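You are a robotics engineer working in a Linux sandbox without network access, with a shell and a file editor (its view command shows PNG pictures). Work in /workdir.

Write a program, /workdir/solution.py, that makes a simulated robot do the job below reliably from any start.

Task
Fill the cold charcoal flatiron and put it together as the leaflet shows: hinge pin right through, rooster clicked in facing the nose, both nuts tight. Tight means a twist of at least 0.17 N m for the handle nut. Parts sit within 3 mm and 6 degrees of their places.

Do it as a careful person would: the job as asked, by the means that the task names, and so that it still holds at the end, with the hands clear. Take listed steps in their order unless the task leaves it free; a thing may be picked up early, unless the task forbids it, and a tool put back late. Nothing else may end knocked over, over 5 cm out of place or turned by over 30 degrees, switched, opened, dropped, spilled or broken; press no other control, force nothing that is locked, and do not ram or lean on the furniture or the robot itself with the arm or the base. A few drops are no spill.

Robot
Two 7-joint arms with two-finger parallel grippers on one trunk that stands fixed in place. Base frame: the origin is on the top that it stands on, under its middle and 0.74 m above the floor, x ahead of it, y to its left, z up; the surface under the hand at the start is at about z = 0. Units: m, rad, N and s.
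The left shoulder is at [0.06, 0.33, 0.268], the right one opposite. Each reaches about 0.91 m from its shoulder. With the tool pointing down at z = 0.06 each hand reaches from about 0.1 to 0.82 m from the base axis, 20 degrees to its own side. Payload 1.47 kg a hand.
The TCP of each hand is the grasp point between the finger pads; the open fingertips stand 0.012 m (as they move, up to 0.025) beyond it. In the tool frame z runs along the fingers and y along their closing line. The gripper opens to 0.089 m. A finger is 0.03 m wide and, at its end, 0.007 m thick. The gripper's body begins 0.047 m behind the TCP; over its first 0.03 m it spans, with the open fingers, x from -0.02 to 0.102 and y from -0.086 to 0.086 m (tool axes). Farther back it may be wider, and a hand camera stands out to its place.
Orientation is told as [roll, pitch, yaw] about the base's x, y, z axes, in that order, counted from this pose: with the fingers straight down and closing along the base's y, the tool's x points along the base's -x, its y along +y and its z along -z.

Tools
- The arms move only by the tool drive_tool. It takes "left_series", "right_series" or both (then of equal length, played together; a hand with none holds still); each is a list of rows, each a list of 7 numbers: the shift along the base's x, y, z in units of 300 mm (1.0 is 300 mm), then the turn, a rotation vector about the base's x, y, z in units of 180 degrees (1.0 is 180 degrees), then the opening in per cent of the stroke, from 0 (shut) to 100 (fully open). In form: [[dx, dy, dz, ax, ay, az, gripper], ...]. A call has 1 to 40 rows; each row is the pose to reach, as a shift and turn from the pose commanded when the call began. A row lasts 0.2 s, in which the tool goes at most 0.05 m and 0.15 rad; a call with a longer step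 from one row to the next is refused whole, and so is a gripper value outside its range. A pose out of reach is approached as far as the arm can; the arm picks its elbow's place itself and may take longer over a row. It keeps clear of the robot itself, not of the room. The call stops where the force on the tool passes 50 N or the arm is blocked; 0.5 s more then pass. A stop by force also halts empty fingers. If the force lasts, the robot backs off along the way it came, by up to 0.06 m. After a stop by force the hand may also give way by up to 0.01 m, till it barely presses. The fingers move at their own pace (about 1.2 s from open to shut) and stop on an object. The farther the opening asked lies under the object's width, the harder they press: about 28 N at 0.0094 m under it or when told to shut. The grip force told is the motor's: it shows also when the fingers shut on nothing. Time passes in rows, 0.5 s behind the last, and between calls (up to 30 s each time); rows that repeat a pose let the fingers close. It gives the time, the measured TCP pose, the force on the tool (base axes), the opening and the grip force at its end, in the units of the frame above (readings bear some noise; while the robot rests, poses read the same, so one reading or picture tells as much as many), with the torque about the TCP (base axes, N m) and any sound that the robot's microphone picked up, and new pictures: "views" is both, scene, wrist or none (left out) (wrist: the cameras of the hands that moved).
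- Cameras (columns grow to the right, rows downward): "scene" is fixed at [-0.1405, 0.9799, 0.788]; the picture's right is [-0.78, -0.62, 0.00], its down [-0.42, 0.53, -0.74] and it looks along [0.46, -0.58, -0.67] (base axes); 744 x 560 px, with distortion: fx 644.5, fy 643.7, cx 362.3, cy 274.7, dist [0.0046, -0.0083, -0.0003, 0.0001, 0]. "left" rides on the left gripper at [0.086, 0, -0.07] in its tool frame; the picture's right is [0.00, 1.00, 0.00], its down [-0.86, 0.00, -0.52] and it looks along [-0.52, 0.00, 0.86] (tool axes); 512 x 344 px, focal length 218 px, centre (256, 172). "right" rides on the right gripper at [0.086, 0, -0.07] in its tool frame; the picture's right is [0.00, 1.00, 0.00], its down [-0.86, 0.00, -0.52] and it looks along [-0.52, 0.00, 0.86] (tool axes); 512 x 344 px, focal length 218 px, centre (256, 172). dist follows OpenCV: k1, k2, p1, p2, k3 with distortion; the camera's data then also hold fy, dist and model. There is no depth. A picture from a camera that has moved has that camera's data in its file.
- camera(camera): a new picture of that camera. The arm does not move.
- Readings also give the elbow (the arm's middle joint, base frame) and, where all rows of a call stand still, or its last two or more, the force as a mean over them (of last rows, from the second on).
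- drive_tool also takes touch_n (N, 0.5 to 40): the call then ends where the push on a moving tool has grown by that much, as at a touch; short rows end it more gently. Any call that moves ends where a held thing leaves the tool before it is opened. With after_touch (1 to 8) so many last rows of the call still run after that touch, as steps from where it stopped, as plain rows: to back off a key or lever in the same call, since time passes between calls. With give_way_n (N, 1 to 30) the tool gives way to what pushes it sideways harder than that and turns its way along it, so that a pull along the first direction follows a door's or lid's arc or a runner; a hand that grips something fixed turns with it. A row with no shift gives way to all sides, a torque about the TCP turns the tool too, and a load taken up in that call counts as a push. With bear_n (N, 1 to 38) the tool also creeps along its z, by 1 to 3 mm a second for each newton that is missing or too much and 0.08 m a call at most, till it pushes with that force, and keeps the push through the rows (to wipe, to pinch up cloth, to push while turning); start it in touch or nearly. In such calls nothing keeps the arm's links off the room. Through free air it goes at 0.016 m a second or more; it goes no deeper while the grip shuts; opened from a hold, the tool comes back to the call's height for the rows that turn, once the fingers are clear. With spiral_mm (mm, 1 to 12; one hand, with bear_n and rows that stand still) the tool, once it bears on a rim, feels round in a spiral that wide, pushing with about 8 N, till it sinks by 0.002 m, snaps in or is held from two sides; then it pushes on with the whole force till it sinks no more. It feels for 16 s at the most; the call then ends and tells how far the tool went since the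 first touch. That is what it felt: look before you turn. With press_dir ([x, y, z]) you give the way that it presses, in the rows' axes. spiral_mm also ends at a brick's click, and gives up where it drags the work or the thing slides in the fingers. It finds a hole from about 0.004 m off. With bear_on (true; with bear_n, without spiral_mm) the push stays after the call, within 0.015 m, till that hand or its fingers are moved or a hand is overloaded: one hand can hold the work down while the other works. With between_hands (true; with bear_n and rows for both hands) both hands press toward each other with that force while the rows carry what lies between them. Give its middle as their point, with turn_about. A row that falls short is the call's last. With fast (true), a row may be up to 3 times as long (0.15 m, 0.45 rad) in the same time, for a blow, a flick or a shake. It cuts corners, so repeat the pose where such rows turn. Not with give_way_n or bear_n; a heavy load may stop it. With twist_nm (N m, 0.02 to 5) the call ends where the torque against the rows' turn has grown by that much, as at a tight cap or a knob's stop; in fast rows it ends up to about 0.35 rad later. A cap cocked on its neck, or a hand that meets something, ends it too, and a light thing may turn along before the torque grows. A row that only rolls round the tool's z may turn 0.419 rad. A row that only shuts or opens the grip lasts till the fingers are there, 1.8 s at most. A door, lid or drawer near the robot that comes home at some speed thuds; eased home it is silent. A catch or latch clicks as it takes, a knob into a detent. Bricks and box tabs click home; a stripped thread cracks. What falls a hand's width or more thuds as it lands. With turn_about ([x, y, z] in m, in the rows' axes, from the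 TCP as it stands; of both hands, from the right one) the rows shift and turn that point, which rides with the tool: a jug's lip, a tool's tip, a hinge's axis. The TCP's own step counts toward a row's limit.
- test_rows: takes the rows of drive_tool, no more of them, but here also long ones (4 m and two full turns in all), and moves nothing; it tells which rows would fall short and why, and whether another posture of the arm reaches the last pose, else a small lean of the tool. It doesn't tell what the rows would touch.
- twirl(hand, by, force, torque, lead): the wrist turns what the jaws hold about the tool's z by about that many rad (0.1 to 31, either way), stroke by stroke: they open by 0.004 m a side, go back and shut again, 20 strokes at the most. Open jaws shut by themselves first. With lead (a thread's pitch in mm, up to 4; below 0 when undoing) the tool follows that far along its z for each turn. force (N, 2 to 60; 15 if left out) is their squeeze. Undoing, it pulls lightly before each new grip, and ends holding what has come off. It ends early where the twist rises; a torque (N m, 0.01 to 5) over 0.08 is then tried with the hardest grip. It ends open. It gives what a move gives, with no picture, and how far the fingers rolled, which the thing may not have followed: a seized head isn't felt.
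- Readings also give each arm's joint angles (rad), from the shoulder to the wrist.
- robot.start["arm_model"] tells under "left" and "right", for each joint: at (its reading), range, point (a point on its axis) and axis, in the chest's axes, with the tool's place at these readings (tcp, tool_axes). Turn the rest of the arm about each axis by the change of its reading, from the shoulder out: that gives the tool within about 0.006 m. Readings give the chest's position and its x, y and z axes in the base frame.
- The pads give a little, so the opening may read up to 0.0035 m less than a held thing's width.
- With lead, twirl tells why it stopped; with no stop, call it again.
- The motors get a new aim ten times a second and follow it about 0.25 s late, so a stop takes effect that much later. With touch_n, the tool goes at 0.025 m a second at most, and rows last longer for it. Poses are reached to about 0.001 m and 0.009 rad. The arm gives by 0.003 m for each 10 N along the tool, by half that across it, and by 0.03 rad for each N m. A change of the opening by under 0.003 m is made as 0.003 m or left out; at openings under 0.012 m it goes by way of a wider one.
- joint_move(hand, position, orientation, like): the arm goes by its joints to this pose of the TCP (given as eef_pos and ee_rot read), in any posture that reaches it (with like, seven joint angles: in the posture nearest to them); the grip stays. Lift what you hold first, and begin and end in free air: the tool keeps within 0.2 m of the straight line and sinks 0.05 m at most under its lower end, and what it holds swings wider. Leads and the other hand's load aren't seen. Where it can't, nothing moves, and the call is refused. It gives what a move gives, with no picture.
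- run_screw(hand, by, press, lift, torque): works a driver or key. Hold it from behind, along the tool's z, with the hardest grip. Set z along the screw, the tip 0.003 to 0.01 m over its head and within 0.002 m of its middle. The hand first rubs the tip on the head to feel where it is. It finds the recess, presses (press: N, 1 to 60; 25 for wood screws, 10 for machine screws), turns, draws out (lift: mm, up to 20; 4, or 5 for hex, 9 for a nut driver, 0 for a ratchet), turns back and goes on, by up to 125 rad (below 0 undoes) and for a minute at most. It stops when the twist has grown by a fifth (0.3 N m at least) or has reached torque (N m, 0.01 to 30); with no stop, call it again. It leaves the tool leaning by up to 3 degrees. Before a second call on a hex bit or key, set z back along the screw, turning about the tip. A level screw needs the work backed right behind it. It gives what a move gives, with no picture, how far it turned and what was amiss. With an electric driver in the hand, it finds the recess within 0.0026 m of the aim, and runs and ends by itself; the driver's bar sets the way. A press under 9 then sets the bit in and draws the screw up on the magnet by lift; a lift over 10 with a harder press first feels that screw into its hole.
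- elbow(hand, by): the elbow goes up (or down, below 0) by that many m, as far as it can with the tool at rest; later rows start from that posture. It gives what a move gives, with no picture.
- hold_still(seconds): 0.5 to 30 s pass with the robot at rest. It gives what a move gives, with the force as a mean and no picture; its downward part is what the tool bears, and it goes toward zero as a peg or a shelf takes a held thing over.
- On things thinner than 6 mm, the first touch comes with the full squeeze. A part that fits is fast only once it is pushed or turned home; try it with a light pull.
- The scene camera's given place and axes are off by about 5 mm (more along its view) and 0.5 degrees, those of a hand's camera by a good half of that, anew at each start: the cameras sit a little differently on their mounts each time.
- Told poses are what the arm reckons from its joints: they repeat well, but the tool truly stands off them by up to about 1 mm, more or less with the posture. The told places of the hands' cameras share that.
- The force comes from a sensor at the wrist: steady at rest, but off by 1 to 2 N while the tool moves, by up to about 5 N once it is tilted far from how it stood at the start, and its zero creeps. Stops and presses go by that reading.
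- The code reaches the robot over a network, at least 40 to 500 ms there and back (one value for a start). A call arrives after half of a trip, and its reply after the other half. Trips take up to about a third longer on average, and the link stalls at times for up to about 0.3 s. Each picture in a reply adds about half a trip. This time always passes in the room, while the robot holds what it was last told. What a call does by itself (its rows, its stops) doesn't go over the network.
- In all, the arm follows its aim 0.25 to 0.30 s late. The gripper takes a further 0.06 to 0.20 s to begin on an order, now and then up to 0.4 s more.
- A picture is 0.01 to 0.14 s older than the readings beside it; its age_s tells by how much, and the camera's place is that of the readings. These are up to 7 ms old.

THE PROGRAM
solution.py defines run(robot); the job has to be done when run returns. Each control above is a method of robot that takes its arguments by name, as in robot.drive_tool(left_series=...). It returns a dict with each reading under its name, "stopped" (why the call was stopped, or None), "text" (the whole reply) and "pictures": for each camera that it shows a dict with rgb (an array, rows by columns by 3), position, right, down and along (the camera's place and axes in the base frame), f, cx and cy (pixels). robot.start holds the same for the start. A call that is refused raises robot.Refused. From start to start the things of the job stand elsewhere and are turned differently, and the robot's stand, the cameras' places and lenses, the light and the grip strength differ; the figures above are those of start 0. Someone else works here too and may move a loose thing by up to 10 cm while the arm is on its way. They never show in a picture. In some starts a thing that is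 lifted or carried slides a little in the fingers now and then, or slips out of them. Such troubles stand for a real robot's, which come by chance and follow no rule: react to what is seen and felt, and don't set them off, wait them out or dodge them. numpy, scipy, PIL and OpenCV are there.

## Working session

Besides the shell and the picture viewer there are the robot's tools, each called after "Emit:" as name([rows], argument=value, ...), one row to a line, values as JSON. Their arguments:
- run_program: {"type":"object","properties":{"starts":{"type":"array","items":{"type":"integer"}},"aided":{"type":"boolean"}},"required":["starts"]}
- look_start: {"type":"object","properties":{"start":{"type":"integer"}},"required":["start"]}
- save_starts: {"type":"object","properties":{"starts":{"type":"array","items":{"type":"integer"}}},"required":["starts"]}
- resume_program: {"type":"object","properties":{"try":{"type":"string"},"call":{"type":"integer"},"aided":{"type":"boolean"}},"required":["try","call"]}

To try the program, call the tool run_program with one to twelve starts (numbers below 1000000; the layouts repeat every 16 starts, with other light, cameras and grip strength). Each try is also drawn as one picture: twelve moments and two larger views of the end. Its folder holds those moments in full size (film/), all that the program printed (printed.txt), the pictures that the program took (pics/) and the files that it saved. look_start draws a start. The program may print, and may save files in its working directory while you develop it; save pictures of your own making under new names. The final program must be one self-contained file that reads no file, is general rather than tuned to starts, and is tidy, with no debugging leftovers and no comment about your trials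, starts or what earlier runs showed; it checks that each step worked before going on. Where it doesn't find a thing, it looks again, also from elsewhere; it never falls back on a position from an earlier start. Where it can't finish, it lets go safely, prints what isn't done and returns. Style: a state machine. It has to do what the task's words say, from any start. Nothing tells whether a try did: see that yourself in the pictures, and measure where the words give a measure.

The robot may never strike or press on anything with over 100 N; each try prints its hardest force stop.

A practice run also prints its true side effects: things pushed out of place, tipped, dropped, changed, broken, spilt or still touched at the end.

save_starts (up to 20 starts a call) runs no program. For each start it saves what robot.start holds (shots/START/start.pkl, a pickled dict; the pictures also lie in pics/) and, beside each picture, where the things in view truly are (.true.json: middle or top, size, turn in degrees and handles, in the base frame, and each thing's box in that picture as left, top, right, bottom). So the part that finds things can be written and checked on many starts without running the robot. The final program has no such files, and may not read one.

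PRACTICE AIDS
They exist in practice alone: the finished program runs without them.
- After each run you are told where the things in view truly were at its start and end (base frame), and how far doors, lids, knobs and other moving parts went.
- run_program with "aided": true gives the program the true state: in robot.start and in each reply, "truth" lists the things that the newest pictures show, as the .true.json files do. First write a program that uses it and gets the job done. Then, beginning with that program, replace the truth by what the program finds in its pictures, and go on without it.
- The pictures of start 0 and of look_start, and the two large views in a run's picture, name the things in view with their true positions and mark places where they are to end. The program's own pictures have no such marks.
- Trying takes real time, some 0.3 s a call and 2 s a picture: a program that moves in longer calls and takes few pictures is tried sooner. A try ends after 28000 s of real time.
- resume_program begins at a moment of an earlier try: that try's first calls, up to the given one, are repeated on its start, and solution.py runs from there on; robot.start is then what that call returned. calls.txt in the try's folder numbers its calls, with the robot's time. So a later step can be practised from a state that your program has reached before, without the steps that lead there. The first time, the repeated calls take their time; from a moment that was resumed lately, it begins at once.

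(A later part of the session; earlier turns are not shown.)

```bash
cd /workdir && cat src/60_lookout.py src/65_plan.py
```

```text
# --------------------------------------------------------------------------
# Looking about
# --------------------------------------------------------------------------

CLOSE = 0.16    # the camera's height over a thing that it looks at closely
YAWS = np.arange(12) * np.pi / 6


def likeliest(sightings, count):
    return [thing for _, thing in sorted(sightings, key=lambda sighting: -sighting[0])[:count]]


class Lookout:
    """Looks with the hand cameras and keeps the world up to date."""

    def __init__(self, world, ways):
        self.world, self.ways = world, ways
        self.misses = 0

    def views_of(self, target, height, count=2, yaws=YAWS, thing=None):
        """Pictures of a place from different sides."""
        views = []
        for arm in self.ways.handiest(target):
            while len(views) < count and self.ways.hover(arm, target, height, yaws, thing):
                if arm.opening < FULL_OPENING - 3 * MM:
                    arm.grip(FULL_OPENING)
                views.append(arm.look())
                yaws = heading(arm.tool @ DOWN) + YAWS[2:-1]
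            if views:
                break
        return views

    def close_views(self, thing):
        """Two close pictures of a thing; after each miss they are taken from other sides."""
        yaws = np.roll(YAWS, 4 * self.misses)[:4] if self.misses else YAWS
        views = self.views_of(thing.middle, CLOSE, 2, yaws, thing) or self.views_of(thing.middle, CLOSE, thing=thing)
        if not views:
            raise Trouble(f"no camera gets near the {thing.part.name}")
        return views

    def sweep(self, height, yaws):
        """Pictures of the whole board and the bench round it."""
        views = []
        for along, across in product((-0.36, -0.12, 0.12, 0.36), (-0.15, 0.12)):
            target = apply(self.world.board.pose, (along, across, 0))
            views += self.views_of(target, height, 1, yaws) or self.views_of(target, height, 1)
        return views

    def sightings(self, part, views, rests, round_about=None, deck=None):
        """What may be the part, near a place or on the whole bench, with the evidence for it."""
        board = self.world.board
        corners = apply(board.pose, [(x, y, 0) for x in (-0.52, 0.5) for y in (-0.3, 0.36)])[:, :2]
        if deck:
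            corners = apply(self.world.iron[0].pose, BODY.shape.corners)[:, :2]
        elif round_about is not None:
            corners = round_about[:2] + np.array([[-0.14], [0.14]])
        found = search(part, views, self.world.things, deck or board, corners.min(0), corners.max(0), rests)
        return [(score, thing) for score, thing in found if score > 0.6 * SURE]

    def find_workplace(self):
        """Find the board, the iron's body on it and the leaflet behind it, from high up."""
        world = self.world
        views = [arm.look() for arm in self.ways.arms]
        for x in (0.36, 0.46, 0.26):
            for y in (0.45, 0.15, -0.15):
                views += self.views_of(np.array([x, y, 0]), 0.39, 1)
            for score, board in search(BOARD, views, world.things, None, (0.1, -0.5), (0.7, 0.6), [UPRIGHT])[:1]:
                board.pose = flat(board.pose, 0) @ turn(EZ, np.pi * (board.pose[0, 1] < 0))
                middle = board.pose[:2, 3]
                bodies = search(BODY, views, world.things, board, middle - 0.25, middle + 0.25, [UPRIGHT])
                if bodies and min(score, bodies[0][0]) > 0.85 * SURE:
                    body = Thing(BODY, flat(bodies[0][1].pose, BOARD_TOP))
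                    leaflet = Thing(LEAFLET, board.pose @ shift(y=0.275))
                    leaflet = fit(leaflet, views, world.things, leeway((35, 15, 0.1), (0.1, 0.1, 4)), leaflet.pose)
                    world.board, world.iron, world.unseen = board, [body], 0.12
                    world.things += [board, body, leaflet]
                    return views
        raise Trouble("the board with the iron is not to be seen")

    def survey(self):
        """Find the workplace, calibrate both cameras on it and note where the parts lie."""
        world = self.world
        views = [] if world.board else self.find_workplace()
        views += self.sweep(0.33, YAWS[::6])
        body = world.iron[0]
        for arm in self.ways.handiest(body.middle)[::-1]:
            for i, yaw in enumerate(YAWS[::2]):
                if self.ways.hover(arm, body.middle + 0.04 * EX, (0.22, 0.175)[i % 2], (yaw, yaw + 0.3)):
                    views.append(arm.look())
            calibrate(arm, [view for view in views if view.arm is arm], [world.board, body])
        world.things.append(Thing(PIN, world.board.pose @ place(*CRADLE, 26, 90)))
        for part in (LID, GRATE, HANDLE, SHIELD, NUT, ROOSTER, BRIQUETTE):
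            world.things += likeliest(self.sightings(part, views, part.rests[:1]), sum(s.part is part for s in STEPS))
        world.unseen = 0

    def in_place(self, thing, views):
        """Whether the thing is where it is thought to be, as far as the pictures can tell."""
        others = self.world.others(thing)
        if max(view.share(thing, others) for view in views) < 0.25:
            return True
        score, seen = refit(thing, views, others, [leeway((1.2, 1.2, 0.2), (0.2, 0.2, 1)),
                                                   leeway((10, 10, 0.2), (0.2, 0.2, 2))])
        if score < 0.7 * SURE or apart(seen, thing.pose) > 5 * MM:
            return False
        thing.pose = seen
        return True

    def inspect(self, thing):
        """Look closely at where a thing is thought to lie, and forget it if it is not there."""
        views = self.close_views(thing)
        score, seen = fit_lying(thing, views, self.world.others(thing), self.world.floor(thing))
        thing.pose = seen.pose
        if score > 0.85 * SURE and self.in_place(thing, views):
            return True
        self.world.things.remove(thing)
        return False

    def candidates(self, part, last):
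        """Where a loose part was last seen, then near there, then anywhere on the bench or the iron."""
        world = self.world
        for thing in sorted(world.loose(part), key=lambda thing: thing is not last):
            spot = thing.middle * (1, 1, 0)
            yield thing
            views = self.views_of(spot, 0.29, 3 if world.beside_iron(spot) < 0.1 else 2)
            decks = world.decks() if world.beside_iron(spot) < 0.05 else []
            yield from likeliest(sum((self.sightings(part, views, part.rests, spot, d) for d in [None, *decks]), []), 2)
        self.misses += 1
        views = self.sweep((0.24, 0.3)[self.misses % 2], np.roll(YAWS, 3 * self.misses)[::6])
        views += self.views_of(world.iron[0].middle, 0.24, 3)
        yield from likeliest(sum((self.sightings(part, views, part.rests, None, d) for d in [None, *world.decks()]), []), 3)

    def locate(self, part, last):
        for thing in self.candidates(part, last):
            self.world.things = self.world.others(thing) + [thing]
            if self.inspect(thing):
                return thing
        raise Trouble(f"no loose {part.name} is to be seen")

    def see_load(self, arm, view):
        """Measure how the load sits in the fingers; it may have swung or slid down between the pads."""
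        load, others = arm.load, self.world.others(arm.load)
        aside, swing, spin = load.part.slip
        skin = apply(arm.hold, load.part.shape.skin)
        distances = gripper_shape(round(arm.width / MM)).distance(skin)
        pads = arm.tool @ pose(skin[distances < distances.min() + MM].mean(0) * (1, 0, 1))
        spreads = [leeway((1.2, 0.5, 0.1), (0.4, swing / 4, spin)), leeway((1.2, 0.5, 0.3), (0.4, swing, spin)),
                   leeway((aside, 0.5, 4.5), (0.4, swing, spin))]
        score, seen = refit(load, [view], others, spreads, pads)
        for drop in (0.012, 0.022) if score < 1.2 * SURE else ():
            other_score, lower = refit(Thing(load.part, shift(z=-drop) @ load.pose), [view], others, spreads[2:], pads)
            if other_score > score + 0.12:
                score, seen = other_score, lower
        if score < 0.7 * SURE:
            raise Trouble(f"the {load.part.name} does not sit in the fingers as it should")
        load.pose, arm.hold = seen, inverse(arm.tool) @ seen

    def see_guide(self, guide, views):
        """Measure where the iron or the board stands; a single picture counts for less."""
        spread = leeway((1, 1, 0.01), (0.01, 0.01, 0.35))
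        score, seen = refit(guide, views, self.world.others(guide), [0.12 * len(views) ** 3 * spread, 4 * spread])
        if score < 0.7 * SURE:
            self.world.shifted = True
            raise Trouble(f"the {guide.part.name} is not where it was")
        self.world.move(guide, seen)

    def find_again(self):
        """Find the board and the iron anew after one of them has been shifted."""
        world = self.world
        guide = [thing for thing in world.iron if thing.part in (BODY, LID)][-1]
        views, others = self.sweep(0.33, YAWS[::6]), world.others(*world.iron, world.board)
        world.board.pose = fit(world.board, views, others, leeway((20, 20, 0.01), (0.01, 0.01, 2))).pose
        deck, middle = Thing(BOARD, shift(z=guide.pose[2, 3] - BOARD_TOP) @ world.board.pose), guide.middle[:2]
        for _, seen in search(guide.part, views, others, deck, middle - 0.12, middle + 0.12, [UPRIGHT])[:1]:
            world.move(guide, flat(seen.pose, 0) @ inverse(flat(guide.pose, 0)) @ guide.pose)
        self.see_guide(guide, self.views_of(guide.middle, 0.24) or views[:2])
        world.shifted = False

    def see_fitted(self, thing, step, felt_home):
        """Look for a part in its seat, or on the way there unless it was felt to go home."""
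        views, others = self.close_views(Thing(thing.part, self.world.seat(step))), self.world.others(thing)
        self.see_guide(self.world.guide(step), views)
        spreads = [leeway((1, 1, 0.2), (0.2, 0.2, 1.5)), leeway((5, 5, 0.3), (0.3, 0.3, 6)), leeway(5, 8)]
        score, seen = refit(Thing(thing.part, self.world.seat(step)), views, others, spreads)
        if not (felt_home and score > SURE):
            fits = [fit(Thing(thing.part, self.world.seat(step, np.multiply(step.way, -left / MM))), views, others, spread)
                    for left in np.arange(0, step.depth(step.gates[0]), 6 * MM) for spread in (leeway(2, 2), spreads[2])]
            score, seen = max(((evidence(each, views, others), each.pose) for each in fits), key=lambda each: each[0])
            if score < (0.6 if felt_home else 1) * SURE:
                return False
        thing.pose = seen
        return True


# --------------------------------------------------------------------------
# Choosing the hand and the grasp
# --------------------------------------------------------------------------

CORNER = 0.2    # this near to a shoulder's column, the arm is cramped


@dataclass(eq=False)
class Stance:
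    """A hand at a grasp of a part that lies at a pose."""
    cost: float
    arm: Arm = None
    grasp: Grasp = None
    pose: np.ndarray = None
    opening: float = 0


@dataclass(eq=False)
class Plan:
    """Take a part and put it in by a step, or, without a step, lay it out."""
    start: Stance
    end: Stance
    step: Step = None
    dragged: bool = False   # the part slides under the fingertips and is not lifted
    begun: bool = False     # the part is already on its way in

    @property
    def cost(self):
        return self.start.cost + self.end.cost


def cheapest(options):
    return min(options, key=lambda option: option.cost)


class Planner:
    """Plans for one loose thing, keeping off the tool poses that have been tried on it."""

    def __init__(self, world, ways, thing, tried=()):
        self.world, self.ways, self.thing, self.tried = world, ways, thing, tried
        self.ratings = {}

    def rate(self, arm, tool, width):
        """The cost of a tool pose round a part of this width, and the best opening there."""
        def room(T, slack):
            return self.ways.room(arm, T, width + slack, self.thing)

        lean = np.arccos(np.clip(-tool[2, 2], -1, 1))
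        strain = self.ways.effort(arm, tool, width + 3 * MM, self.thing) if lean < 66 * DEG else np.inf
        if strain == np.inf:
            return np.inf, 0
        margin, slack = max((min(room(shift(z=4 * MM) @ tool, slack), slack / 2, 6 * MM), slack)
                            for slack in np.array([3, 6, 10, 15, 22]) * MM if room(tool, slack) > 0.5 * MM)
        margin = min(margin, *(room(tool @ shift(z=-back), slack) for back in (0.025, 0.05)))
        if margin < 0.5 * MM or self.ways.posture(arm, tool @ shift(z=-0.05))[0] is None:
            return np.inf, 0
        stretch = max(0, norm((tool[:3, 3] - arm.kinematics.shoulder)[:2]) - 0.4)
        repeats = sum(apart(tool, T) < 12 * MM for T in self.tried)
        return strain + lean + lean ** 4 + 6 * (1 - margin / (6 * MM)) ** 2 + 3 * stretch + 1.5 * repeats, width + slack

    def stance(self, arm, grasp, T):
        tool = T @ grasp.tool
        key = (arm, grasp.width, *np.round(tool, 4).ravel())
        if key not in self.ratings:
            self.ratings[key] = self.rate(arm, tool, grasp.width)
        cost, opening = self.ratings[key]
        return Stance(cost + grasp.risk, arm, grasp, T, opening)

    def start(self, arm, grasp, T):
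        return cheapest(self.stance(arm, grasp, T @ same) for same in self.thing.part.symmetries)

    def ways_in(self, start, step):
        """The plans that lead from a grasp into a step's seat; the block takes the rooster any way round."""
        steps = [replace(step, seat=step.seat @ spin) for spin in spins(EZ, 12)] if step is STAND_UP else [step]
        return [Plan(start, self.stance(start.arm, start.grasp, self.world.seat(s, np.multiply(s.way, -s.short))), s)
                for s in steps]

    def direct(self, T, step):
        """The cheapest plan from the pose T into the iron; a lying rooster is first stood up."""
        part = self.thing.part
        lying = part is ROOSTER and T[2, 2] < 0.8
        plans = [Plan(Stance(np.inf), Stance(np.inf))]
        for arm, grasp in product(self.ways.arms, TILTING_HOLDS if lying else part.holds):
            start = self.start(arm, grasp, T)
            if start.cost < cheapest(plans).cost and not (part is NUT and T[2, 2] < np.cos(8 * DEG)):
                plans += self.ways_in(start, STAND_UP if lying else step)
        return cheapest(plans)

    def free_spots(self, T):
        """Poses in which the part, with the same side up as at T, lies free on the board."""
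        shape, board = self.thing.part.shape, self.world.board
        level = pose(matrix=levelled(Thing(self.thing.part, T))) @ pose(-shape.middle)
        level = shift(z=BOARD_TOP - lowest(shape, level)) @ level
        others, spots = self.world.others(self.thing, board), []
        for along, across, yaw in product(range(-320, 321, 40), range(-80, 81, 40), range(0, 360, 45)):
            local = place(along, across, 0, yaw) @ level
            outline = apply(local, shape.skin)[:, :2]
            if (abs(outline) < BOARD.shape.high[:2] - 10 * MM).all():
                fittings = cKDTree(np.array([SOCKET, CRADLE]) * MM).query(outline)[0].min() - 0.03
                free = min(fittings, separation(shape, board.pose @ local, others, 0.06))
                if free > 8 * MM:
                    spots.append((0.05 * apart(board.pose @ local, T, 0) - free, board.pose @ local))
        return [spot for _, spot in sorted(spots, key=lambda spot: spot[0])]

    def lay_out(self, start, step):
        """A plan that lays the part where the next grasp is easy, if there is such a place."""
        plans = [(np.inf, None)]
        ends = [self.stance(start.arm, start.grasp, spot) for spot in self.free_spots(start.pose)[:160]]
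        for end in sorted((end for end in ends if end.cost < 2 * AWKWARD), key=lambda end: end.cost)[:45:3]:
            onward = self.direct(end.pose, step).start.cost
            plans.append((end.cost + min(onward, 10), Plan(start, end)))
            if onward < 0.6:
                break
        return min(plans, key=lambda plan: plan[0])[1]

    def drag_out(self):
        """A plan that draws the part out of a corner, if there is any."""
        thing, shape, others = self.thing, self.thing.part.shape, self.world.others(self.thing)
        plumb = apply(thing.pose, shape.centre) + np.arange(30)[:, None] * MM * EZ
        top = plumb[np.argmax(shape.distance(apply(inverse(thing.pose), plumb)) > 0)]
        raised = shift(z=2 * MM) @ thing.pose

        def cramp(point):
            efforts = [[self.ways.effort(arm, pose(point + 0.02 * EZ) @ spin @ DOWN, 0.05, thing)
                        for arm in self.ways.arms] for spin in spins(EZ, 8)]
            return np.minimum(np.min(efforts, 1), AWKWARD).mean() + 15 * max(0, CORNER - self.ways.from_shoulder(point))

        moves = []
        for way, length in product(ring(circle(1, corners=36), 0), (30, 60, 90, 130, 180)):
            free = min(separation(shape, pose(way * i) @ raised, others, 3 * MM) for i in range(5, length + 1, 5))
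            if free > -2.5 * MM:
                moves.append((length / 150 - 300 * free + 2 * cramp(top + way * length), way * length))
        starts = []
        for side, lean, spin in product(spins(EZ, 24), np.radians([0, 18, 30, 40, 50]), spins(EZ, 8)):
            tool = side @ turn(EY, lean) @ spin @ DOWN
            corners = apply(tool, gripper_shape(0).corners)
            tip = corners[corners[:, 2] < corners[:, 2].min() + MM].mean(0)
            touch = Grasp(inverse(thing.pose) @ pose(top - tip) @ tool, 0)
            starts += [self.stance(arm, touch, thing.pose) for arm in self.ways.arms]
        plans = [(np.inf, None)]
        for start, (cost, move) in product(sorted(starts, key=lambda start: start.cost)[:10], moves):
            if start.cost + 2 * cost < min(cost for cost, _ in plans):
                stances = [self.stance(start.arm, start.grasp, pose(move * i / 3) @ thing.pose) for i in (1, 2, 3)]
                plans.append((start.cost + max(stance.cost for stance in stances) + 2 * cost,
                              Plan(start, stances[-1], dragged=True)))
        return min(plans, key=lambda plan: plan[0])[1]

    def centre(self, step):
        """A plan that slides a briquette to the middle of its bay."""
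        height = self.thing.middle[2]
        seat = flat(self.world.seat(step), height)
        lies = flat(self.thing.likest(seat), height)
        halfway = shift(-0.5 * np.clip((inverse(seat) @ lies)[0, 3], -0.016, 0.016))
        start = cheapest(self.stance(arm, replace(touch, tool=halfway @ touch.tool), lies)
                         for arm, touch in product(self.ways.arms, FINGERTIPS))
        return Plan(start, replace(start, pose=seat), step, dragged=True)

    def go_on(self, step):
        """A plan that takes hold of a part which has stuck on its way in."""
        return replace(self.direct(self.thing.pose, step), begun=True)

    def plan(self, step):
        part, T = self.thing.part, self.thing.pose
        direct = self.direct(T, step)
        if direct.start.cost < 0.8 * AWKWARD:
            return direct
        starts = [self.start(arm, grasp, T) for arm, grasp in product(self.ways.arms, part.spare_holds)]
        starts = sorted((start for start in starts if start.cost + 1 < direct.start.cost), key=lambda start: start.cost)
        plans = (self.lay_out(start, step) for start in starts[:4])
        plan = next((plan for plan in plans if plan), direct)
        if plan.start.cost > 1.5 * AWKWARD and sum(apart(T, earlier, 0) < 0.1 for earlier in self.tried) < 5:
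            return self.drag_out() or plan
        return plan
```

```bash
cd /workdir && cat src/25_catalogue.py; cat dev/L dev/S; nproc
```

```text
# --------------------------------------------------------------------------
# The parts: how they look, how they lie and how they can be held
# --------------------------------------------------------------------------

DOWN = turn(EY, np.pi)
UPRIGHT = np.eye(4)


@dataclass(eq=False)
class Grasp:
    """The tool's pose in a part's frame, the part's width there and how unsure the hold is."""
    tool: np.ndarray
    width: float
    risk: float = 0


def pinches(points, yaws, width, depths, leans=(0,), rolls=(0,), frame=UPRIGHT):
    """Grasps from above on points (mm) with the pads' lowest corner at one of the depths under them."""
    grasps = []
    for point, depth, yaw, lean, roll in product(points, depths, *map(np.radians, (yaws, leans, rolls))):
        slope = abs(np.sin(lean))
        inset = min(15, depth / (2 * slope + 1e-9))
        beyond = (depth - inset * slope) / np.cos(lean) * MM - fingertip(width * MM)
        tool = (pose(np.array(point) * MM) @ frame @ turn(EZ, yaw) @ DOWN @ turn(EX, roll) @ turn(EY, lean)
                @ shift(np.sign(lean) * (15 - inset) * MM, 0, beyond))
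        grasps.append(Grasp(tool, width * MM, 1.5 * (1 - depth / depths[0]) + abs(roll)))
    return grasps


def spins(axis, count, through=(0, 0, 0)):
    centre = pose(np.array(through) * MM)
    return [centre @ turn(axis, 2 * np.pi * i / count) @ inverse(centre) for i in range(count)]


@dataclass(eq=False)
class Part:
    name: str
    shape: Shape
    tint: str
    holds: list = field(default_factory=list)         # grasps with which it can be fitted
    spare_holds: list = field(default_factory=list)   # grasps that only serve to lay it out better
    symmetries: list = field(default_factory=lambda: [UPRIGHT])
    rests: list = field(default_factory=lambda: [UPRIGHT])   # how it can lie, the usual way first
    slip: tuple = (0.5, 2, 0.4)     # how far it may slide aside (mm), swing and spin (degrees) in the fingers
    top: float = None               # the level (mm) at which another part can come to lie on it

    def __post_init__(self):
        self.spare_holds = [grasp for grasp in self.spare_holds if gripper_shape(
            round(grasp.width / MM + 3)).distance(apply(inverse(grasp.tool), self.shape.skin)).min() > 0]


LEANS = (0, 15, -15, 30, -30, 42, -42, 54, -54)
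ALONG, ACROSS = (90, -90), (0, 180)     # the fingers close along the part's x, or across it
SIDES = [turn(EX, 98 * DEG), turn(EX, -98 * DEG)]
BOARD = Part("board", board_shape(), "blue")
LEAFLET = Part("leaflet", leaflet_shape(), "pale")
BODY = Part("body", body_shape(), "iron", top=62)
GRATE = Part("grate", grate_shape(), "rust",
             pinches([(-0.5, 0, 27)], ALONG, 4, [12], LEANS[:3]),
             pinches([(-0.5, 0, 28)], ALONG, 4, [15], LEANS), slip=(0.5, 1.5, 0.4), top=10)
BRIQUETTE = Part("briquette", briquette_shape(), "coal",
                 pinches([(0, y, 8) for y in (0, -4)], ALONG, 54, [4]),
                 pinches([(0, 0, 2)], ALONG, 54, [11], LEANS)
                 + pinches([(0, 0, 0), (16, 0, 0)], ACROSS, 26, [9], LEANS)
                 + pinches([(0, 0, 0)], ACROSS, 24, [1], LEANS[:5], [30]),
                 [a @ b for a in spins(EX, 6) for b in spins(EZ, 2)], slip=(0.3, 0.5, 0.4), top=12)
LID = Part("lid", lid_shape(), "iron",
           pinches([(POSTS[1], 0, 55)], ALONG, 11, [18]),
           pinches([(x, 0, 55) for x in POSTS], ALONG, 11, [16], LEANS), slip=(0.5, 3, 3), top=11)
PIN = Part("hinge pin", pin_shape(), "pale",
           pinches([(-34, 0, 0)], [0], 15.4, [4], frame=turn(EX, 35 * DEG)),
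           pinches([(-24, 0, 0)], ACROSS, 15.4, [5, 2], LEANS[:5]),
           spins(EX, 18), [turn(EY, 6.3 * DEG)], slip=(1, 6, 0.4))
ROOSTER = Part("rooster", rooster_shape(), "brass",
               pinches([(0, 0, 22)], [0], 7.9, [13]),
               [grasp for side in SIDES for grasp in
                pinches([(0.4, 0, 30)], ALONG, 36.5, [3.4, 1.2], LEANS, frame=side)
                + pinches([(0, 0, 1.5), (0, 0, -8)], ALONG, 18, [7, 3.5], LEANS, (0, 8, -8, 16, -16), side)],
               rests=SIDES, slip=(3, 5, 0.4))
SHIELD = Part("heat shield", shield_shape(), "pale",
              pinches([(0, 0, 7)], ACROSS, 50, [5]),
              pinches([(x, 0, 8) for x in (0, 35)], ACROSS, 50, [6], LEANS)
              + pinches([(0, 24, 8)], ACROSS, 2, [5], LEANS),
              spins(EZ, 2), top=2)
HANDLE = Part("handle", handle_shape(), "red",
              pinches([(0, 0, 13)], ACROSS, 28, [7]),
              pinches([(x, 0, z) for x in (0, 30) for z in (13, 19)], ACROSS, 28, [9], LEANS),
              spins(EZ, 2), top=22)
NUT = Part("nut", nut_shape(), "brass",
           pinches([(0, 0, 8)], range(0, 360, 30), 24.8, [5]),
           pinches([(0, 0, 9)], [0], 24.8, [6, 2], LEANS),
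           spins(EZ, 24), slip=(0.5, 0.5, 0.4))
TILTING_HOLDS = [grasp for side in SIDES
                 for grasp in pinches([(0.4, 0, 30)], ALONG, 36.5, [3.4], (36, -36, 48, -48), frame=side)]
FINGERTIPS = pinches([(0, 0, 13)], ALONG, 36, [1])      # on a briquette's top, either side of the grate's tab


# --------------------------------------------------------------------------
# The leaflet's steps (mm; x runs from the iron's nose to its heel)
# --------------------------------------------------------------------------

def place(x, y, z, yaw=0):
    return pose(np.array([x, y, z]) * MM) @ turn(EZ, yaw * DEG)


@dataclass(eq=False)
class Step:
    name: str
    part: Part
    guide: Part             # what the part is lined up with
    seat: np.ndarray        # where it ends, in the guide's frame
    gates: list             # where, counted from the seat, it is lined up on its way in
    short: float = 0        # how far before the seat the way in ends
    play: float = 0.75      # how far it may be off and still go in
    force: float = 2.0      # the push that tells it has met something (N)
    way: tuple = (0, 0, -1)

    def depth(self, gate):
        """How far it is from a gate to the seat."""
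        return -np.dot(gate, self.way) * MM


STEPS = [
    Step("grate", GRATE, BODY, place(5.7, 0, 12), [(0, 0, 57)], play=1.5),
    Step("front briquette", BRIQUETTE, BODY, place(-11.8, 0, 34, 90), [(0, 0, 46)], short=18, play=1.2),
    Step("middle briquette", BRIQUETTE, BODY, place(22.2, 0, 34, 90), [(0, 0, 46)], short=18, play=1.2),
    Step("rear briquette", BRIQUETTE, BODY, place(56.2, 0, 34, 90), [(0, 0, 46)], short=18, play=1.2),
    Step("lid", LID, BODY, place(0, 0, 57), [(-3, 0, 26), (0, 0, 10)], play=1.0),
    Step("hinge pin", PIN, BODY, place(HINGE[1], -4, HINGE[0], 90), [(0, -52, 0)],
         play=1.2, force=4, way=(0, 1, 0)),
    Step("rooster", ROOSTER, LID, place(NOSE_HOLE, 0, 11), [(0, 0, 26)], short=2, play=1.0, force=6),
    Step("heat shield", SHIELD, LID, place(6.2, 0, 23), [(0, 0, 86), (0, 0, 51)]),
    Step("handle", HANDLE, LID, place(6.2, 0, 69), [(0, 0, 40)]),
    Step("front nut", NUT, LID, place(POSTS[0], 0, 91), [(0, 0, 24)], short=6),
    Step("rear nut", NUT, LID, place(POSTS[1], 0, 91), [(0, 0, 24)], short=6)]
STAND_UP = Step("rooster in its block", ROOSTER, BOARD, place(*SOCKET, 33), [(0, 0, 27)],
                short=6, play=1.5, force=3)
#!/bin/bash
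# L run from_call to_call : log excerpt
awk -v a=$2 -v b=$3 '$1>=a && $1<=b' /workdir/runs/$1/log.txt | grep -v "RELEASE\|CHOOSE\|RECOVER\| LIFT \| CLEAR " | sed 's/^\([0-9]*\) [0-9]*s */\1 /; s/cpu [0-9]*//; s/drive_tool stopped in row [0-9]* (\(left\|right\) hand): //; s/  */ /g; s/\. /  /g; s/  */ /g; s/-0 /0 /g' | cut -c1-170
#!/bin/bash
# S batch : trouble summary
for d in /workdir/runs/$1*; do echo "== ${d##*/} $(grep -c ' DRAG' $d/log.txt) drags, in: $(grep ' IN ' $d/log.txt | sed 's/.* IN \(....\).*calls \([0-9]*\).*/\1\2/' | grep -v '[a-z ][23]$' | tr '\n' ' ')"; grep -E "TROUBLE|passed|left the tool" $d/log.txt | grep -v "no clear way" | sed 's/^\([0-9]*\) [0-9]*s */\1 /; s/TROUBLE //; s/; the commanded.*//' | cut -c1-130 | head -${2:-7}; done
2
```

Emit:
run_program(starts=[16,17,20,22,25,29,31,2], aided=true)

```text
start 16: the program ran to its end; ended at 2187 s after 1104 calls; force stops 0; side effects: none; picture: runs/034_start16/film.png
truly, at the start (base frame, m): fire grate middle [0.198, 0.595, 0.023], turned -53.0 degrees; charcoal briquette middle [0.301, 0.739, 0.012], turned -30.0 degrees; charcoal briquette middle [0.46, 0.432, 0.021], turned -84.0 degrees; charcoal briquette middle [0.452, 0.631, 0.021], turned 77.0 degrees; hinge pin middle [0.422, 0.145, 0.026], turned -90.0 degrees; heat shield middle [0.417, 0.252, 0.015], turned 110.0 degrees; wooden handle middle [0.377, 0.025, 0.02], turned -90.0 degrees; rooster latch middle [0.496, 0.576, 0.008], turned 14.0 degrees; handle nut middle [0.419, 0.041, 0.016], turned 175.0 degrees; handle nut middle [0.54, -0.014, 0.007], turned -116.0 degrees; charcoal flatiron leaflet middle [0.616, 0.28, 0.133], turned -86.0 degrees; flatiron body middle [0.292, 0.3, 0.05], turned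 -90.0 degrees; charcoal flatiron work board middle [0.342, 0.3, 0.017], turned -90.0 degrees
truly, at the end (base frame, m): flatiron lid middle [0.293, 0.3, 0.118], turned -91.0 degrees; heat shield middle [0.293, 0.294, 0.095], turned 90.0 degrees; wooden handle middle [0.293, 0.294, 0.146], turned 89.0 degrees; rooster latch middle [0.293, 0.383, 0.087], turned -90.0 degrees; handle nut middle [0.292, 0.248, 0.164], turned -20.0 degrees; handle nut middle [0.293, 0.34, 0.164], turned -81.0 degrees; folded orange pouch middle [0.16, 0.865, 0.009], turned -96.0 degrees; folded green pouch middle [0.26, 0.9, 0.009], turned -86.0 degrees
truly, parts that move: pink mailer right inner wall turns from 90 (shut) to 0 (open) degrees: 0 at the start, 0 to 0 on the way, 0 at the end; pink mailer right lid wing turns from 90 (shut) to 0 (open) degrees: 0 at the start, 0 to 0 on the way, 0 at the end; pink mailer right back ear turns from 90 (shut) to 0 (open) degrees: 0 at the start, 0 to 0 on the way, 0 at the end
the iron is put together

start 17: the program ran to its end; ended at 1712 s after 928 calls; force stops 0; side effects: none; picture: runs/034_start17/film.png
truly, at the start (base frame, m): fire grate middle [0.125, 0.508, 0.023], turned 124.0 degrees; charcoal briquette middle [0.389, 0.717, 0.012], turned 87.0 degrees; charcoal briquette middle [0.424, 0.485, 0.021], turned 101.0 degrees; charcoal briquette middle [0.26, 0.508, 0.021], turned 0.0 degrees; hinge pin middle [0.372, 0.145, 0.026], turned -90.0 degrees; heat shield middle [0.376, 0.254, 0.015], turned 139.0 degrees; wooden handle middle [0.336, -0.076, 0.02], turned 96.0 degrees; rooster latch middle [0.401, 0.392, 0.017], turned 153.0 degrees; handle nut middle [0.54, 0.048, 0.007],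 turned 58.0 degrees; handle nut middle [0.488, -0.024, 0.007], turned -156.0 degrees; folded orange pouch middle [0.11, 0.865, 0.009], turned -96.0 degrees; coiled strap middle [0.011, 0.881, 0.009], turned 90.0 degrees; folded green pouch middle [0.21, 0.9, 0.009], turned -86.0 degrees; charcoal flatiron leaflet middle [0.578, 0.321, 0.133], turned -89.0 degrees; flatiron body middle [0.242, 0.299, 0.05], turned -90.0 degrees; pink mailer right inner wall middle [0.06, 1.006, 0.002], turned to 0.0 degrees (shut 90.0, open 0.0)
truly, at the end (base frame, m): flatiron lid middle [0.242, 0.3, 0.118], turned -90.0 degrees; hinge pin middle [0.237, 0.203, 0.079], turned -90.0 degrees; heat shield middle [0.243, 0.294, 0.095], turned -90.0 degrees; wooden handle middle [0.243, 0.294, 0.146], turned -90.0 degrees; rooster latch middle [0.243, 0.382, 0.087], turned -90.0 degrees; handle nut middle [0.242, 0.248, 0.164], turned -98.0 degrees; handle nut middle [0.243, 0.34, 0.164], turned -47.0 degrees; folded orange pouch middle [0.11, 0.865, 0.009], turned -96.0 degrees; folded green pouch middle [0.21, 0.9, 0.009], turned -86.0 degrees
truly, parts that move: pink mailer right inner wall turns from 90 (shut) to 0 (open) degrees: 0 at the start, 0 to 0 on the way, 0 at the end; pink mailer right back ear turns from 90 (shut) to 0 (open) degrees: 0 at the start, 0 to 0 on the way, 0 at the end
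the iron is put together

start 20: the program ran to its end; ended at 2173 s after 1026 calls; force stops 0; side effects: none; picture: runs/034_start20/film.png
truly, at the start (base frame, m): fire grate middle [0.143, 0.581, 0.023], turned 23.0 degrees; charcoal briquette middle [0.286, 0.623, 0.021], turned 58.0 degrees; charcoal briquette middle [0.374, 0.517, 0.021], turned 11.0 degrees; charcoal briquette middle [0.469, 0.602, 0.012], turned -25.0 degrees; flatiron lid middle [0.196, 0.003, 0.061], turned 95.0 degrees; hinge pin middle [0.372, 0.145, 0.026], turned -90.0 degrees; heat shield middle [0.372, 0.279, 0.015], turned 20.0 degrees; wooden handle middle [0.34, 0.006, 0.02], turned -54.0 degrees; rooster latch middle [0.165, 0.232, 0.017], turned 92.0 degrees; handle nut middle [0.423, 0.078, 0.016], turned 64.0 degrees; handle nut middle [0.523, 0.01, 0.007], turned -106.0 degrees; charcoal flatiron leaflet middle [0.565, 0.3, 0.133], turned -90.0 degrees; flatiron body middle [0.242, 0.3, 0.05], turned -90.0 degrees; charcoal flatiron work board middle [0.292, 0.3, 0.017], turned -90.0 degrees
truly, at the end (base frame, m): flatiron lid middle [0.242, 0.3, 0.118], turned -90.0 degrees; hinge pin middle [0.236, 0.204, 0.079], turned -92.0 degrees; heat shield middle [0.242, 0.294, 0.095], turned 90.0 degrees; wooden handle middle [0.242, 0.294, 0.146], turned 90.0 degrees; rooster latch middle [0.243, 0.383, 0.087], turned -90.0 degrees; handle nut middle [0.242, 0.248, 0.164], turned -112.0 degrees; handle nut middle [0.242, 0.34, 0.164], turned 179.0 degrees; folded green pouch middle [0.21, 0.9, 0.009], turned -86.0 degrees
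truly, parts that move: pink mailer right inner wall turns from 90 (shut) to 0 (open) degrees: 0 at the start, 0 to 0 on the way, 0 at the end
the iron is put together

start 22: the program ran to its end; ended at 2084 s after 1189 calls; force stops 0; side effects: none; picture: runs/034_start22/film.png
truly, at the start (base frame, m): fire grate middle [0.21, 0.502, 0.027], turned 42.0 degrees; charcoal briquette middle [0.381, 0.629, 0.021], turned 57.0 degrees; charcoal briquette middle [0.252, 0.655, 0.021], turned -105.0 degrees; charcoal briquette middle [0.415, 0.482, 0.021], turned -35.0 degrees; flatiron lid middle [0.218, -0.026, 0.061], turned -102.0 degrees; hinge pin middle [0.372, 0.145, 0.026], turned -90.0 degrees; heat shield middle [0.409, 0.268, 0.015], turned 85.0 degrees; wooden handle middle [0.541, 0.008, 0.011], turned -163.0 degrees; rooster latch middle [0.161, 0.289, 0.017], turned 50.0 degrees; handle nut middle [0.415, 0.067, 0.016], turned -108.0 degrees; handle nut middle [0.402, 0.012, 0.016], turned -80.0 degrees; flatiron body middle [0.242, 0.299, 0.05], turned -90.0 degrees; charcoal flatiron leaflet middle [0.577, 0.382, 0.133], turned -90.0 degrees; charcoal flatiron work board middle [0.292, 0.3, 0.017], turned -90.0 degrees
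truly, at the end (base frame, m): flatiron lid middle [0.243, 0.299, 0.118], turned -90.0 degrees; hinge pin middle [0.237, 0.203, 0.079], turned -90.0 degrees; heat shield middle [0.244, 0.294, 0.095], turned 90.0 degrees; wooden handle middle [0.243, 0.292, 0.146], turned -90.0 degrees; rooster latch middle [0.243, 0.381, 0.087], turned -89.0 degrees; handle nut middle [0.243, 0.247, 0.164], turned -119.0 degrees; handle nut middle [0.243, 0.339, 0.164], turned -124.0 degrees; folded orange pouch middle [0.11, 0.865, 0.009], turned -96.0 degrees; folded green pouch middle [0.21, 0.9, 0.009], turned -86.0 degrees
truly, parts that move: pink mailer right inner wall turns from 90 (shut) to 0 (open) degrees: 0 at the start, 0 to 0 on the way, 0 at the end
the iron is put together

start 25: the program ran to its end; ended at 1723 s after 943 calls; force stops 0; side effects: none; picture: runs/034_start25/film.png
truly, at the start (base frame, m): fire grate middle [0.242, 0.612, 0.024], turned 168.0 degrees; charcoal briquette middle [0.463, 0.534, 0.021], turned 27.0 degrees; charcoal briquette middle [0.181, 0.33, 0.012], turned -178.0 degrees; charcoal briquette middle [0.183, 0.487, 0.017], turned -91.0 degrees; flatiron lid middle [0.27, 0.005, 0.061], turned -106.0 degrees; hinge pin middle [0.422, 0.145, 0.026], turned -90.0 degrees; heat shield middle [0.443, 0.289, 0.015], turned -114.0 degrees; wooden handle middle [0.424, -0.087, 0.016], turned 0.0 degrees; rooster latch middle [0.386, 0.697, 0.01], turned -7.0 degrees; handle nut middle [0.556, 0.024, 0.007], turned 71.0 degrees; handle nut middle [0.421, -0.024, 0.016], turned -166.0 degrees; coiled strap middle [0.061, 0.881, 0.009], turned 90.0 degrees; folded orange pouch middle [0.16, 0.865, 0.009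], turned -96.0 degrees; flatiron body middle [0.292, 0.299, 0.05], turned -90.0 degrees; charcoal flatiron work board middle [0.342, 0.3, 0.017], turned -90.0 degrees; charcoal flatiron leaflet middle [0.615, 0.3, 0.133], turned -90.0 degrees
truly, at the end (base frame, m): flatiron lid middle [0.292, 0.3, 0.118], turned -90.0 degrees; hinge pin middle [0.287, 0.204, 0.079], turned -91.0 degrees; heat shield middle [0.292, 0.294, 0.095], turned -90.0 degrees; wooden handle middle [0.293, 0.294, 0.146], turned 90.0 degrees; rooster latch middle [0.292, 0.383, 0.087], turned -89.0 degrees; handle nut middle [0.292, 0.248, 0.164], turned -86.0 degrees; handle nut middle [0.292, 0.34, 0.164], turned -35.0 degrees; folded orange pouch middle [0.16, 0.865, 0.009], turned -96.0 degrees; coiled strap middle [0.061, 0.881, 0.009], turned 90.0 degrees; folded green pouch middle [0.26, 0.9, 0.009], turned -86.0 degrees
truly, parts that move: pink mailer right inner wall turns from 90 (shut) to 0 (open) degrees: 0 at the start, 0 to 0 on the way, 0 at the end; pink mailer right lid wing turns from 90 (shut) to 0 (open) degrees: 0 at the start, 0 to 0 on the way, 0 at the end
the iron is put together

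start 29: the program ran to its end; ended at 1745 s after 916 calls; force stops 0; side effects: none; picture: runs/034_start29/film.png
truly, at the start (base frame, m): fire grate middle [0.255, 0.539, 0.027], turned -173.0 degrees; charcoal briquette middle [0.35, 0.681, 0.019], turned 45.0 degrees; charcoal briquette middle [0.422, 0.577, 0.021], turned 160.0 degrees; charcoal briquette middle [0.124, 0.452, 0.012], turned -34.0 degrees; hinge pin middle [0.372, 0.145, 0.026], turned -90.0 degrees; heat shield middle [0.378, 0.239, 0.015], turned 13.0 degrees; wooden handle middle [0.349, -0.068, 0.02], turned 159.0 degrees; rooster latch middle [0.441, 0.472, 0.011], turned -119.0 degrees; handle nut middle [0.481, 0.011, 0.007], turned 97.0 degrees; handle nut middle [0.412, 0.002, 0.016], turned -78.0 degrees; folded orange pouch middle [0.11, 0.865, 0.009], turned -96.0 degrees; coiled strap middle [0.01, 0.881, 0.009], turned 90.0 degrees; folded green pouch middle [0.21, 0.9, 0.009], turned -86.0 degrees; charcoal flatiron leaflet middle [0.578, 0.307, 0.133], turned -89.0 degrees; flatiron body middle [0.242, 0.3, 0.05], turned -90.0 degrees; charcoal flatiron work board middle [0.292, 0.3, 0.017], turned -90.0 degrees
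truly, at the end (base frame, m): flatiron lid middle [0.243, 0.3, 0.118], turned -90.0 degrees; heat shield middle [0.244, 0.294, 0.095], turned -90.0 degrees; wooden handle middle [0.243, 0.293, 0.146], turned -90.0 degrees; rooster latch middle [0.243, 0.383, 0.087], turned -90.0 degrees; handle nut middle [0.243, 0.34, 0.164], turned 43.0 degrees; folded green pouch middle [0.21, 0.9, 0.009], turned -86.0 degrees
truly, parts that move: pink mailer right inner wall turns from 90 (shut) to 0 (open) degrees: 0 at the start, 0 to 0 on the way, 0 at the end
the iron is put together

start 31: the program ran to its end; ended at 1765 s after 914 calls; force stops 0; side effects: none; picture: runs/034_start31/film.png
truly, at the start (base frame, m): fire grate middle [0.317, 0.222, 0.027], turned 2.0 degrees; charcoal briquette middle [0.187, 0.295, 0.018], turned -104.0 degrees; charcoal briquette middle [0.463, 0.275, 0.021], turned 67.0 degrees; charcoal briquette middle [0.458, 0.2, 0.021], turned -12.0 degrees; flatiron lid middle [0.151, -0.068, 0.052], turned -86.0 degrees; hinge pin middle [0.422, -0.105, 0.026], turned -90.0 degrees; heat shield middle [0.427, 0.05, 0.015], turned -90.0 degrees; wooden handle middle [0.595, -0.291, 0.011], turned -16.0 degrees; rooster latch middle [0.394, 0.453, 0.008], turned -94.0 degrees; handle nut middle [0.457, -0.149, 0.016], turned 26.0 degrees; handle nut middle [0.491, -0.226, 0.011], turned 41.0 degrees; flatiron body middle [0.292, 0.049, 0.05], turned -90.0 degrees; charcoal flatiron work board middle [0.342, 0.05, 0.017], turned -90.0 degrees; charcoal flatiron leaflet middle [0.626, 0.041, 0.133], turned -89.0 degrees
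truly, at the end (base frame, m): flatiron lid middle [0.292, 0.05, 0.118], turned -91.0 degrees; hinge pin middle [0.287, -0.047, 0.079], turned -90.0 degrees; heat shield middle [0.292, 0.043, 0.095], turned 89.0 degrees; wooden handle middle [0.292, 0.043, 0.146], turned -91.0 degrees; rooster latch middle [0.292, 0.132, 0.087], turned -90.0 degrees; handle nut middle [0.293, 0.09, 0.164], turned -78.0 degrees; handle nut middle [0.292, -0.002, 0.164], turned -47.0 degrees; folded orange pouch middle [0.16, 0.615, 0.009], turned -96.0 degrees; coiled strap middle [0.061, 0.631, 0.009], turned 90.0 degrees; folded green pouch middle [0.26, 0.65, 0.009], turned -86.0 degrees; pink mailer right inner wall middle [0.11, 0.756, 0.002], turned to 0.0 degrees (shut 90.0, open 0.0); pink mailer right outer wall middle [0.11, 0.823, 0.002], turned to -0.0 degrees (shut 90.0, open 0.0)
truly, parts that move: pink mailer right inner wall turns from 90 (shut) to 0 (open) degrees: 0 at the start, 0 to 0 on the way, 0 at the end; pink mailer right outer wall turns from 90 (shut) to 0 (open) degrees: -0 at the start, -0 to -0 on the way, -0 at the end; pink mailer right wall top turns from 90 (shut) to 0 (open) degrees: 0 at the start, 0 to 0 on the way, 0 at the end
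the iron is put together

start 2: the program ran to its end; ended at 1625 s after 847 calls; force stops 0; side effects: none; picture: runs/034_start2/film.png
truly, at the start (base frame, m): fire grate middle [0.199, 0.522, 0.023], turned 36.0 degrees; charcoal briquette middle [0.389, 0.446, 0.021], turned -46.0 degrees; charcoal briquette middle [0.31, 0.577, 0.021], turned -176.0 degrees; charcoal briquette middle [0.208, 0.285, 0.021], turned -21.0 degrees; flatiron lid middle [0.218, 0.058, 0.061], turned 69.0 degrees; hinge pin middle [0.422, 0.145, 0.026], turned -90.0 degrees; heat shield middle [0.423, 0.218, 0.015], turned 179.0 degrees; wooden handle middle [0.377, 0.025, 0.02], turned -90.0 degrees; rooster latch middle [0.452, 0.516, 0.017], turned 151.0 degrees; handle nut middle [0.516, -0.004, 0.007], turned -73.0 degrees; handle nut middle [0.465, -0.026, 0.016], turned -95.0 degrees; charcoal flatiron leaflet middle [0.618, 0.316, 0.133], turned -93.0 degrees; charcoal flatiron work board middle [0.342, 0.3, 0.017], turned -90.0 degrees; flatiron body middle [0.292, 0.299, 0.05], turned -90.0 degrees
truly, at the end (base frame, m): flatiron lid middle [0.292, 0.3, 0.118], turned -90.0 degrees; hinge pin middle [0.285, 0.204, 0.079], turned -90.0 degrees; heat shield middle [0.292, 0.294, 0.095], turned -90.0 degrees; wooden handle middle [0.292, 0.294, 0.146], turned 90.0 degrees; rooster latch middle [0.292, 0.382, 0.087], turned -90.0 degrees; handle nut middle [0.292, 0.34, 0.164], turned -46.0 degrees; folded orange pouch middle [0.16, 0.865, 0.009], turned -96.0 degrees; folded green pouch middle [0.26, 0.9, 0.009], turned -86.0 degrees
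truly, parts that move: pink mailer right inner wall turns from 90 (shut) to 0 (open) degrees: 0 at the start, 0 to 0 on the way, 0 at the end
the iron is put together
```

```bash
cd /workdir && dev/S 034 10; cp -r src /tmp/src_034; mkdir -p data/bak && cp -r src data/bak/src_034
```

```text
== 034_start16 0 drags, in: grat4 hing6 roos18 roos6 hand7 
455 drive_tool stopped in row 6 (left hand): the held thing left the tool
456 travel the rooster has left the fingers [0.51, 0.51]
645 insert the rooster does not go in [0.82, 0.83]
672 drive_tool stopped in row 6 (left hand): the held thing left the tool
673 lift the rooster has left the fingers [0.52, 0.52]
== 034_start17 1 drags, in: grat4 hand11 fron11 
== 034_start2 1 drags, in: grat4 hing10 roos11 heat7 
== 034_start20 0 drags, in: grat4 hing6 
381 pick the fingers did not close on the rooster [0.47, 0.46]
546 insert the rooster does not go in [0.8, 0.81]
573 drive_tool stopped in row 6 (left hand): the held thing left the tool
574 lift the rooster has left the fingers [0.51, 0.52]
599 drive_tool stopped in row 20 (left hand): the held thing left the tool
600 travel the rooster has left the fingers [0.51, 0.51]
== 034_start22 7 drags, in: grat4 fron7 rear11 
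760 drive_tool stopped in row 6 (left hand): the held thing left the tool
761 lift the handle has left the fingers [0.65, 0.65]
943 insert the nut does not go in [0.7, 0.71]
1062 drive_tool stopped in row 6 (left hand): the held thing left the tool
1063 lift the nut has left the fingers [0.52, 0.52]
== 034_start25 4 drags, in: grat4 lid 6 roos6 fron15 rear11 
== 034_start29 2 drags, in: grat4 hing27 roos7 
== 034_start31 2 drags, in: grat4 
```

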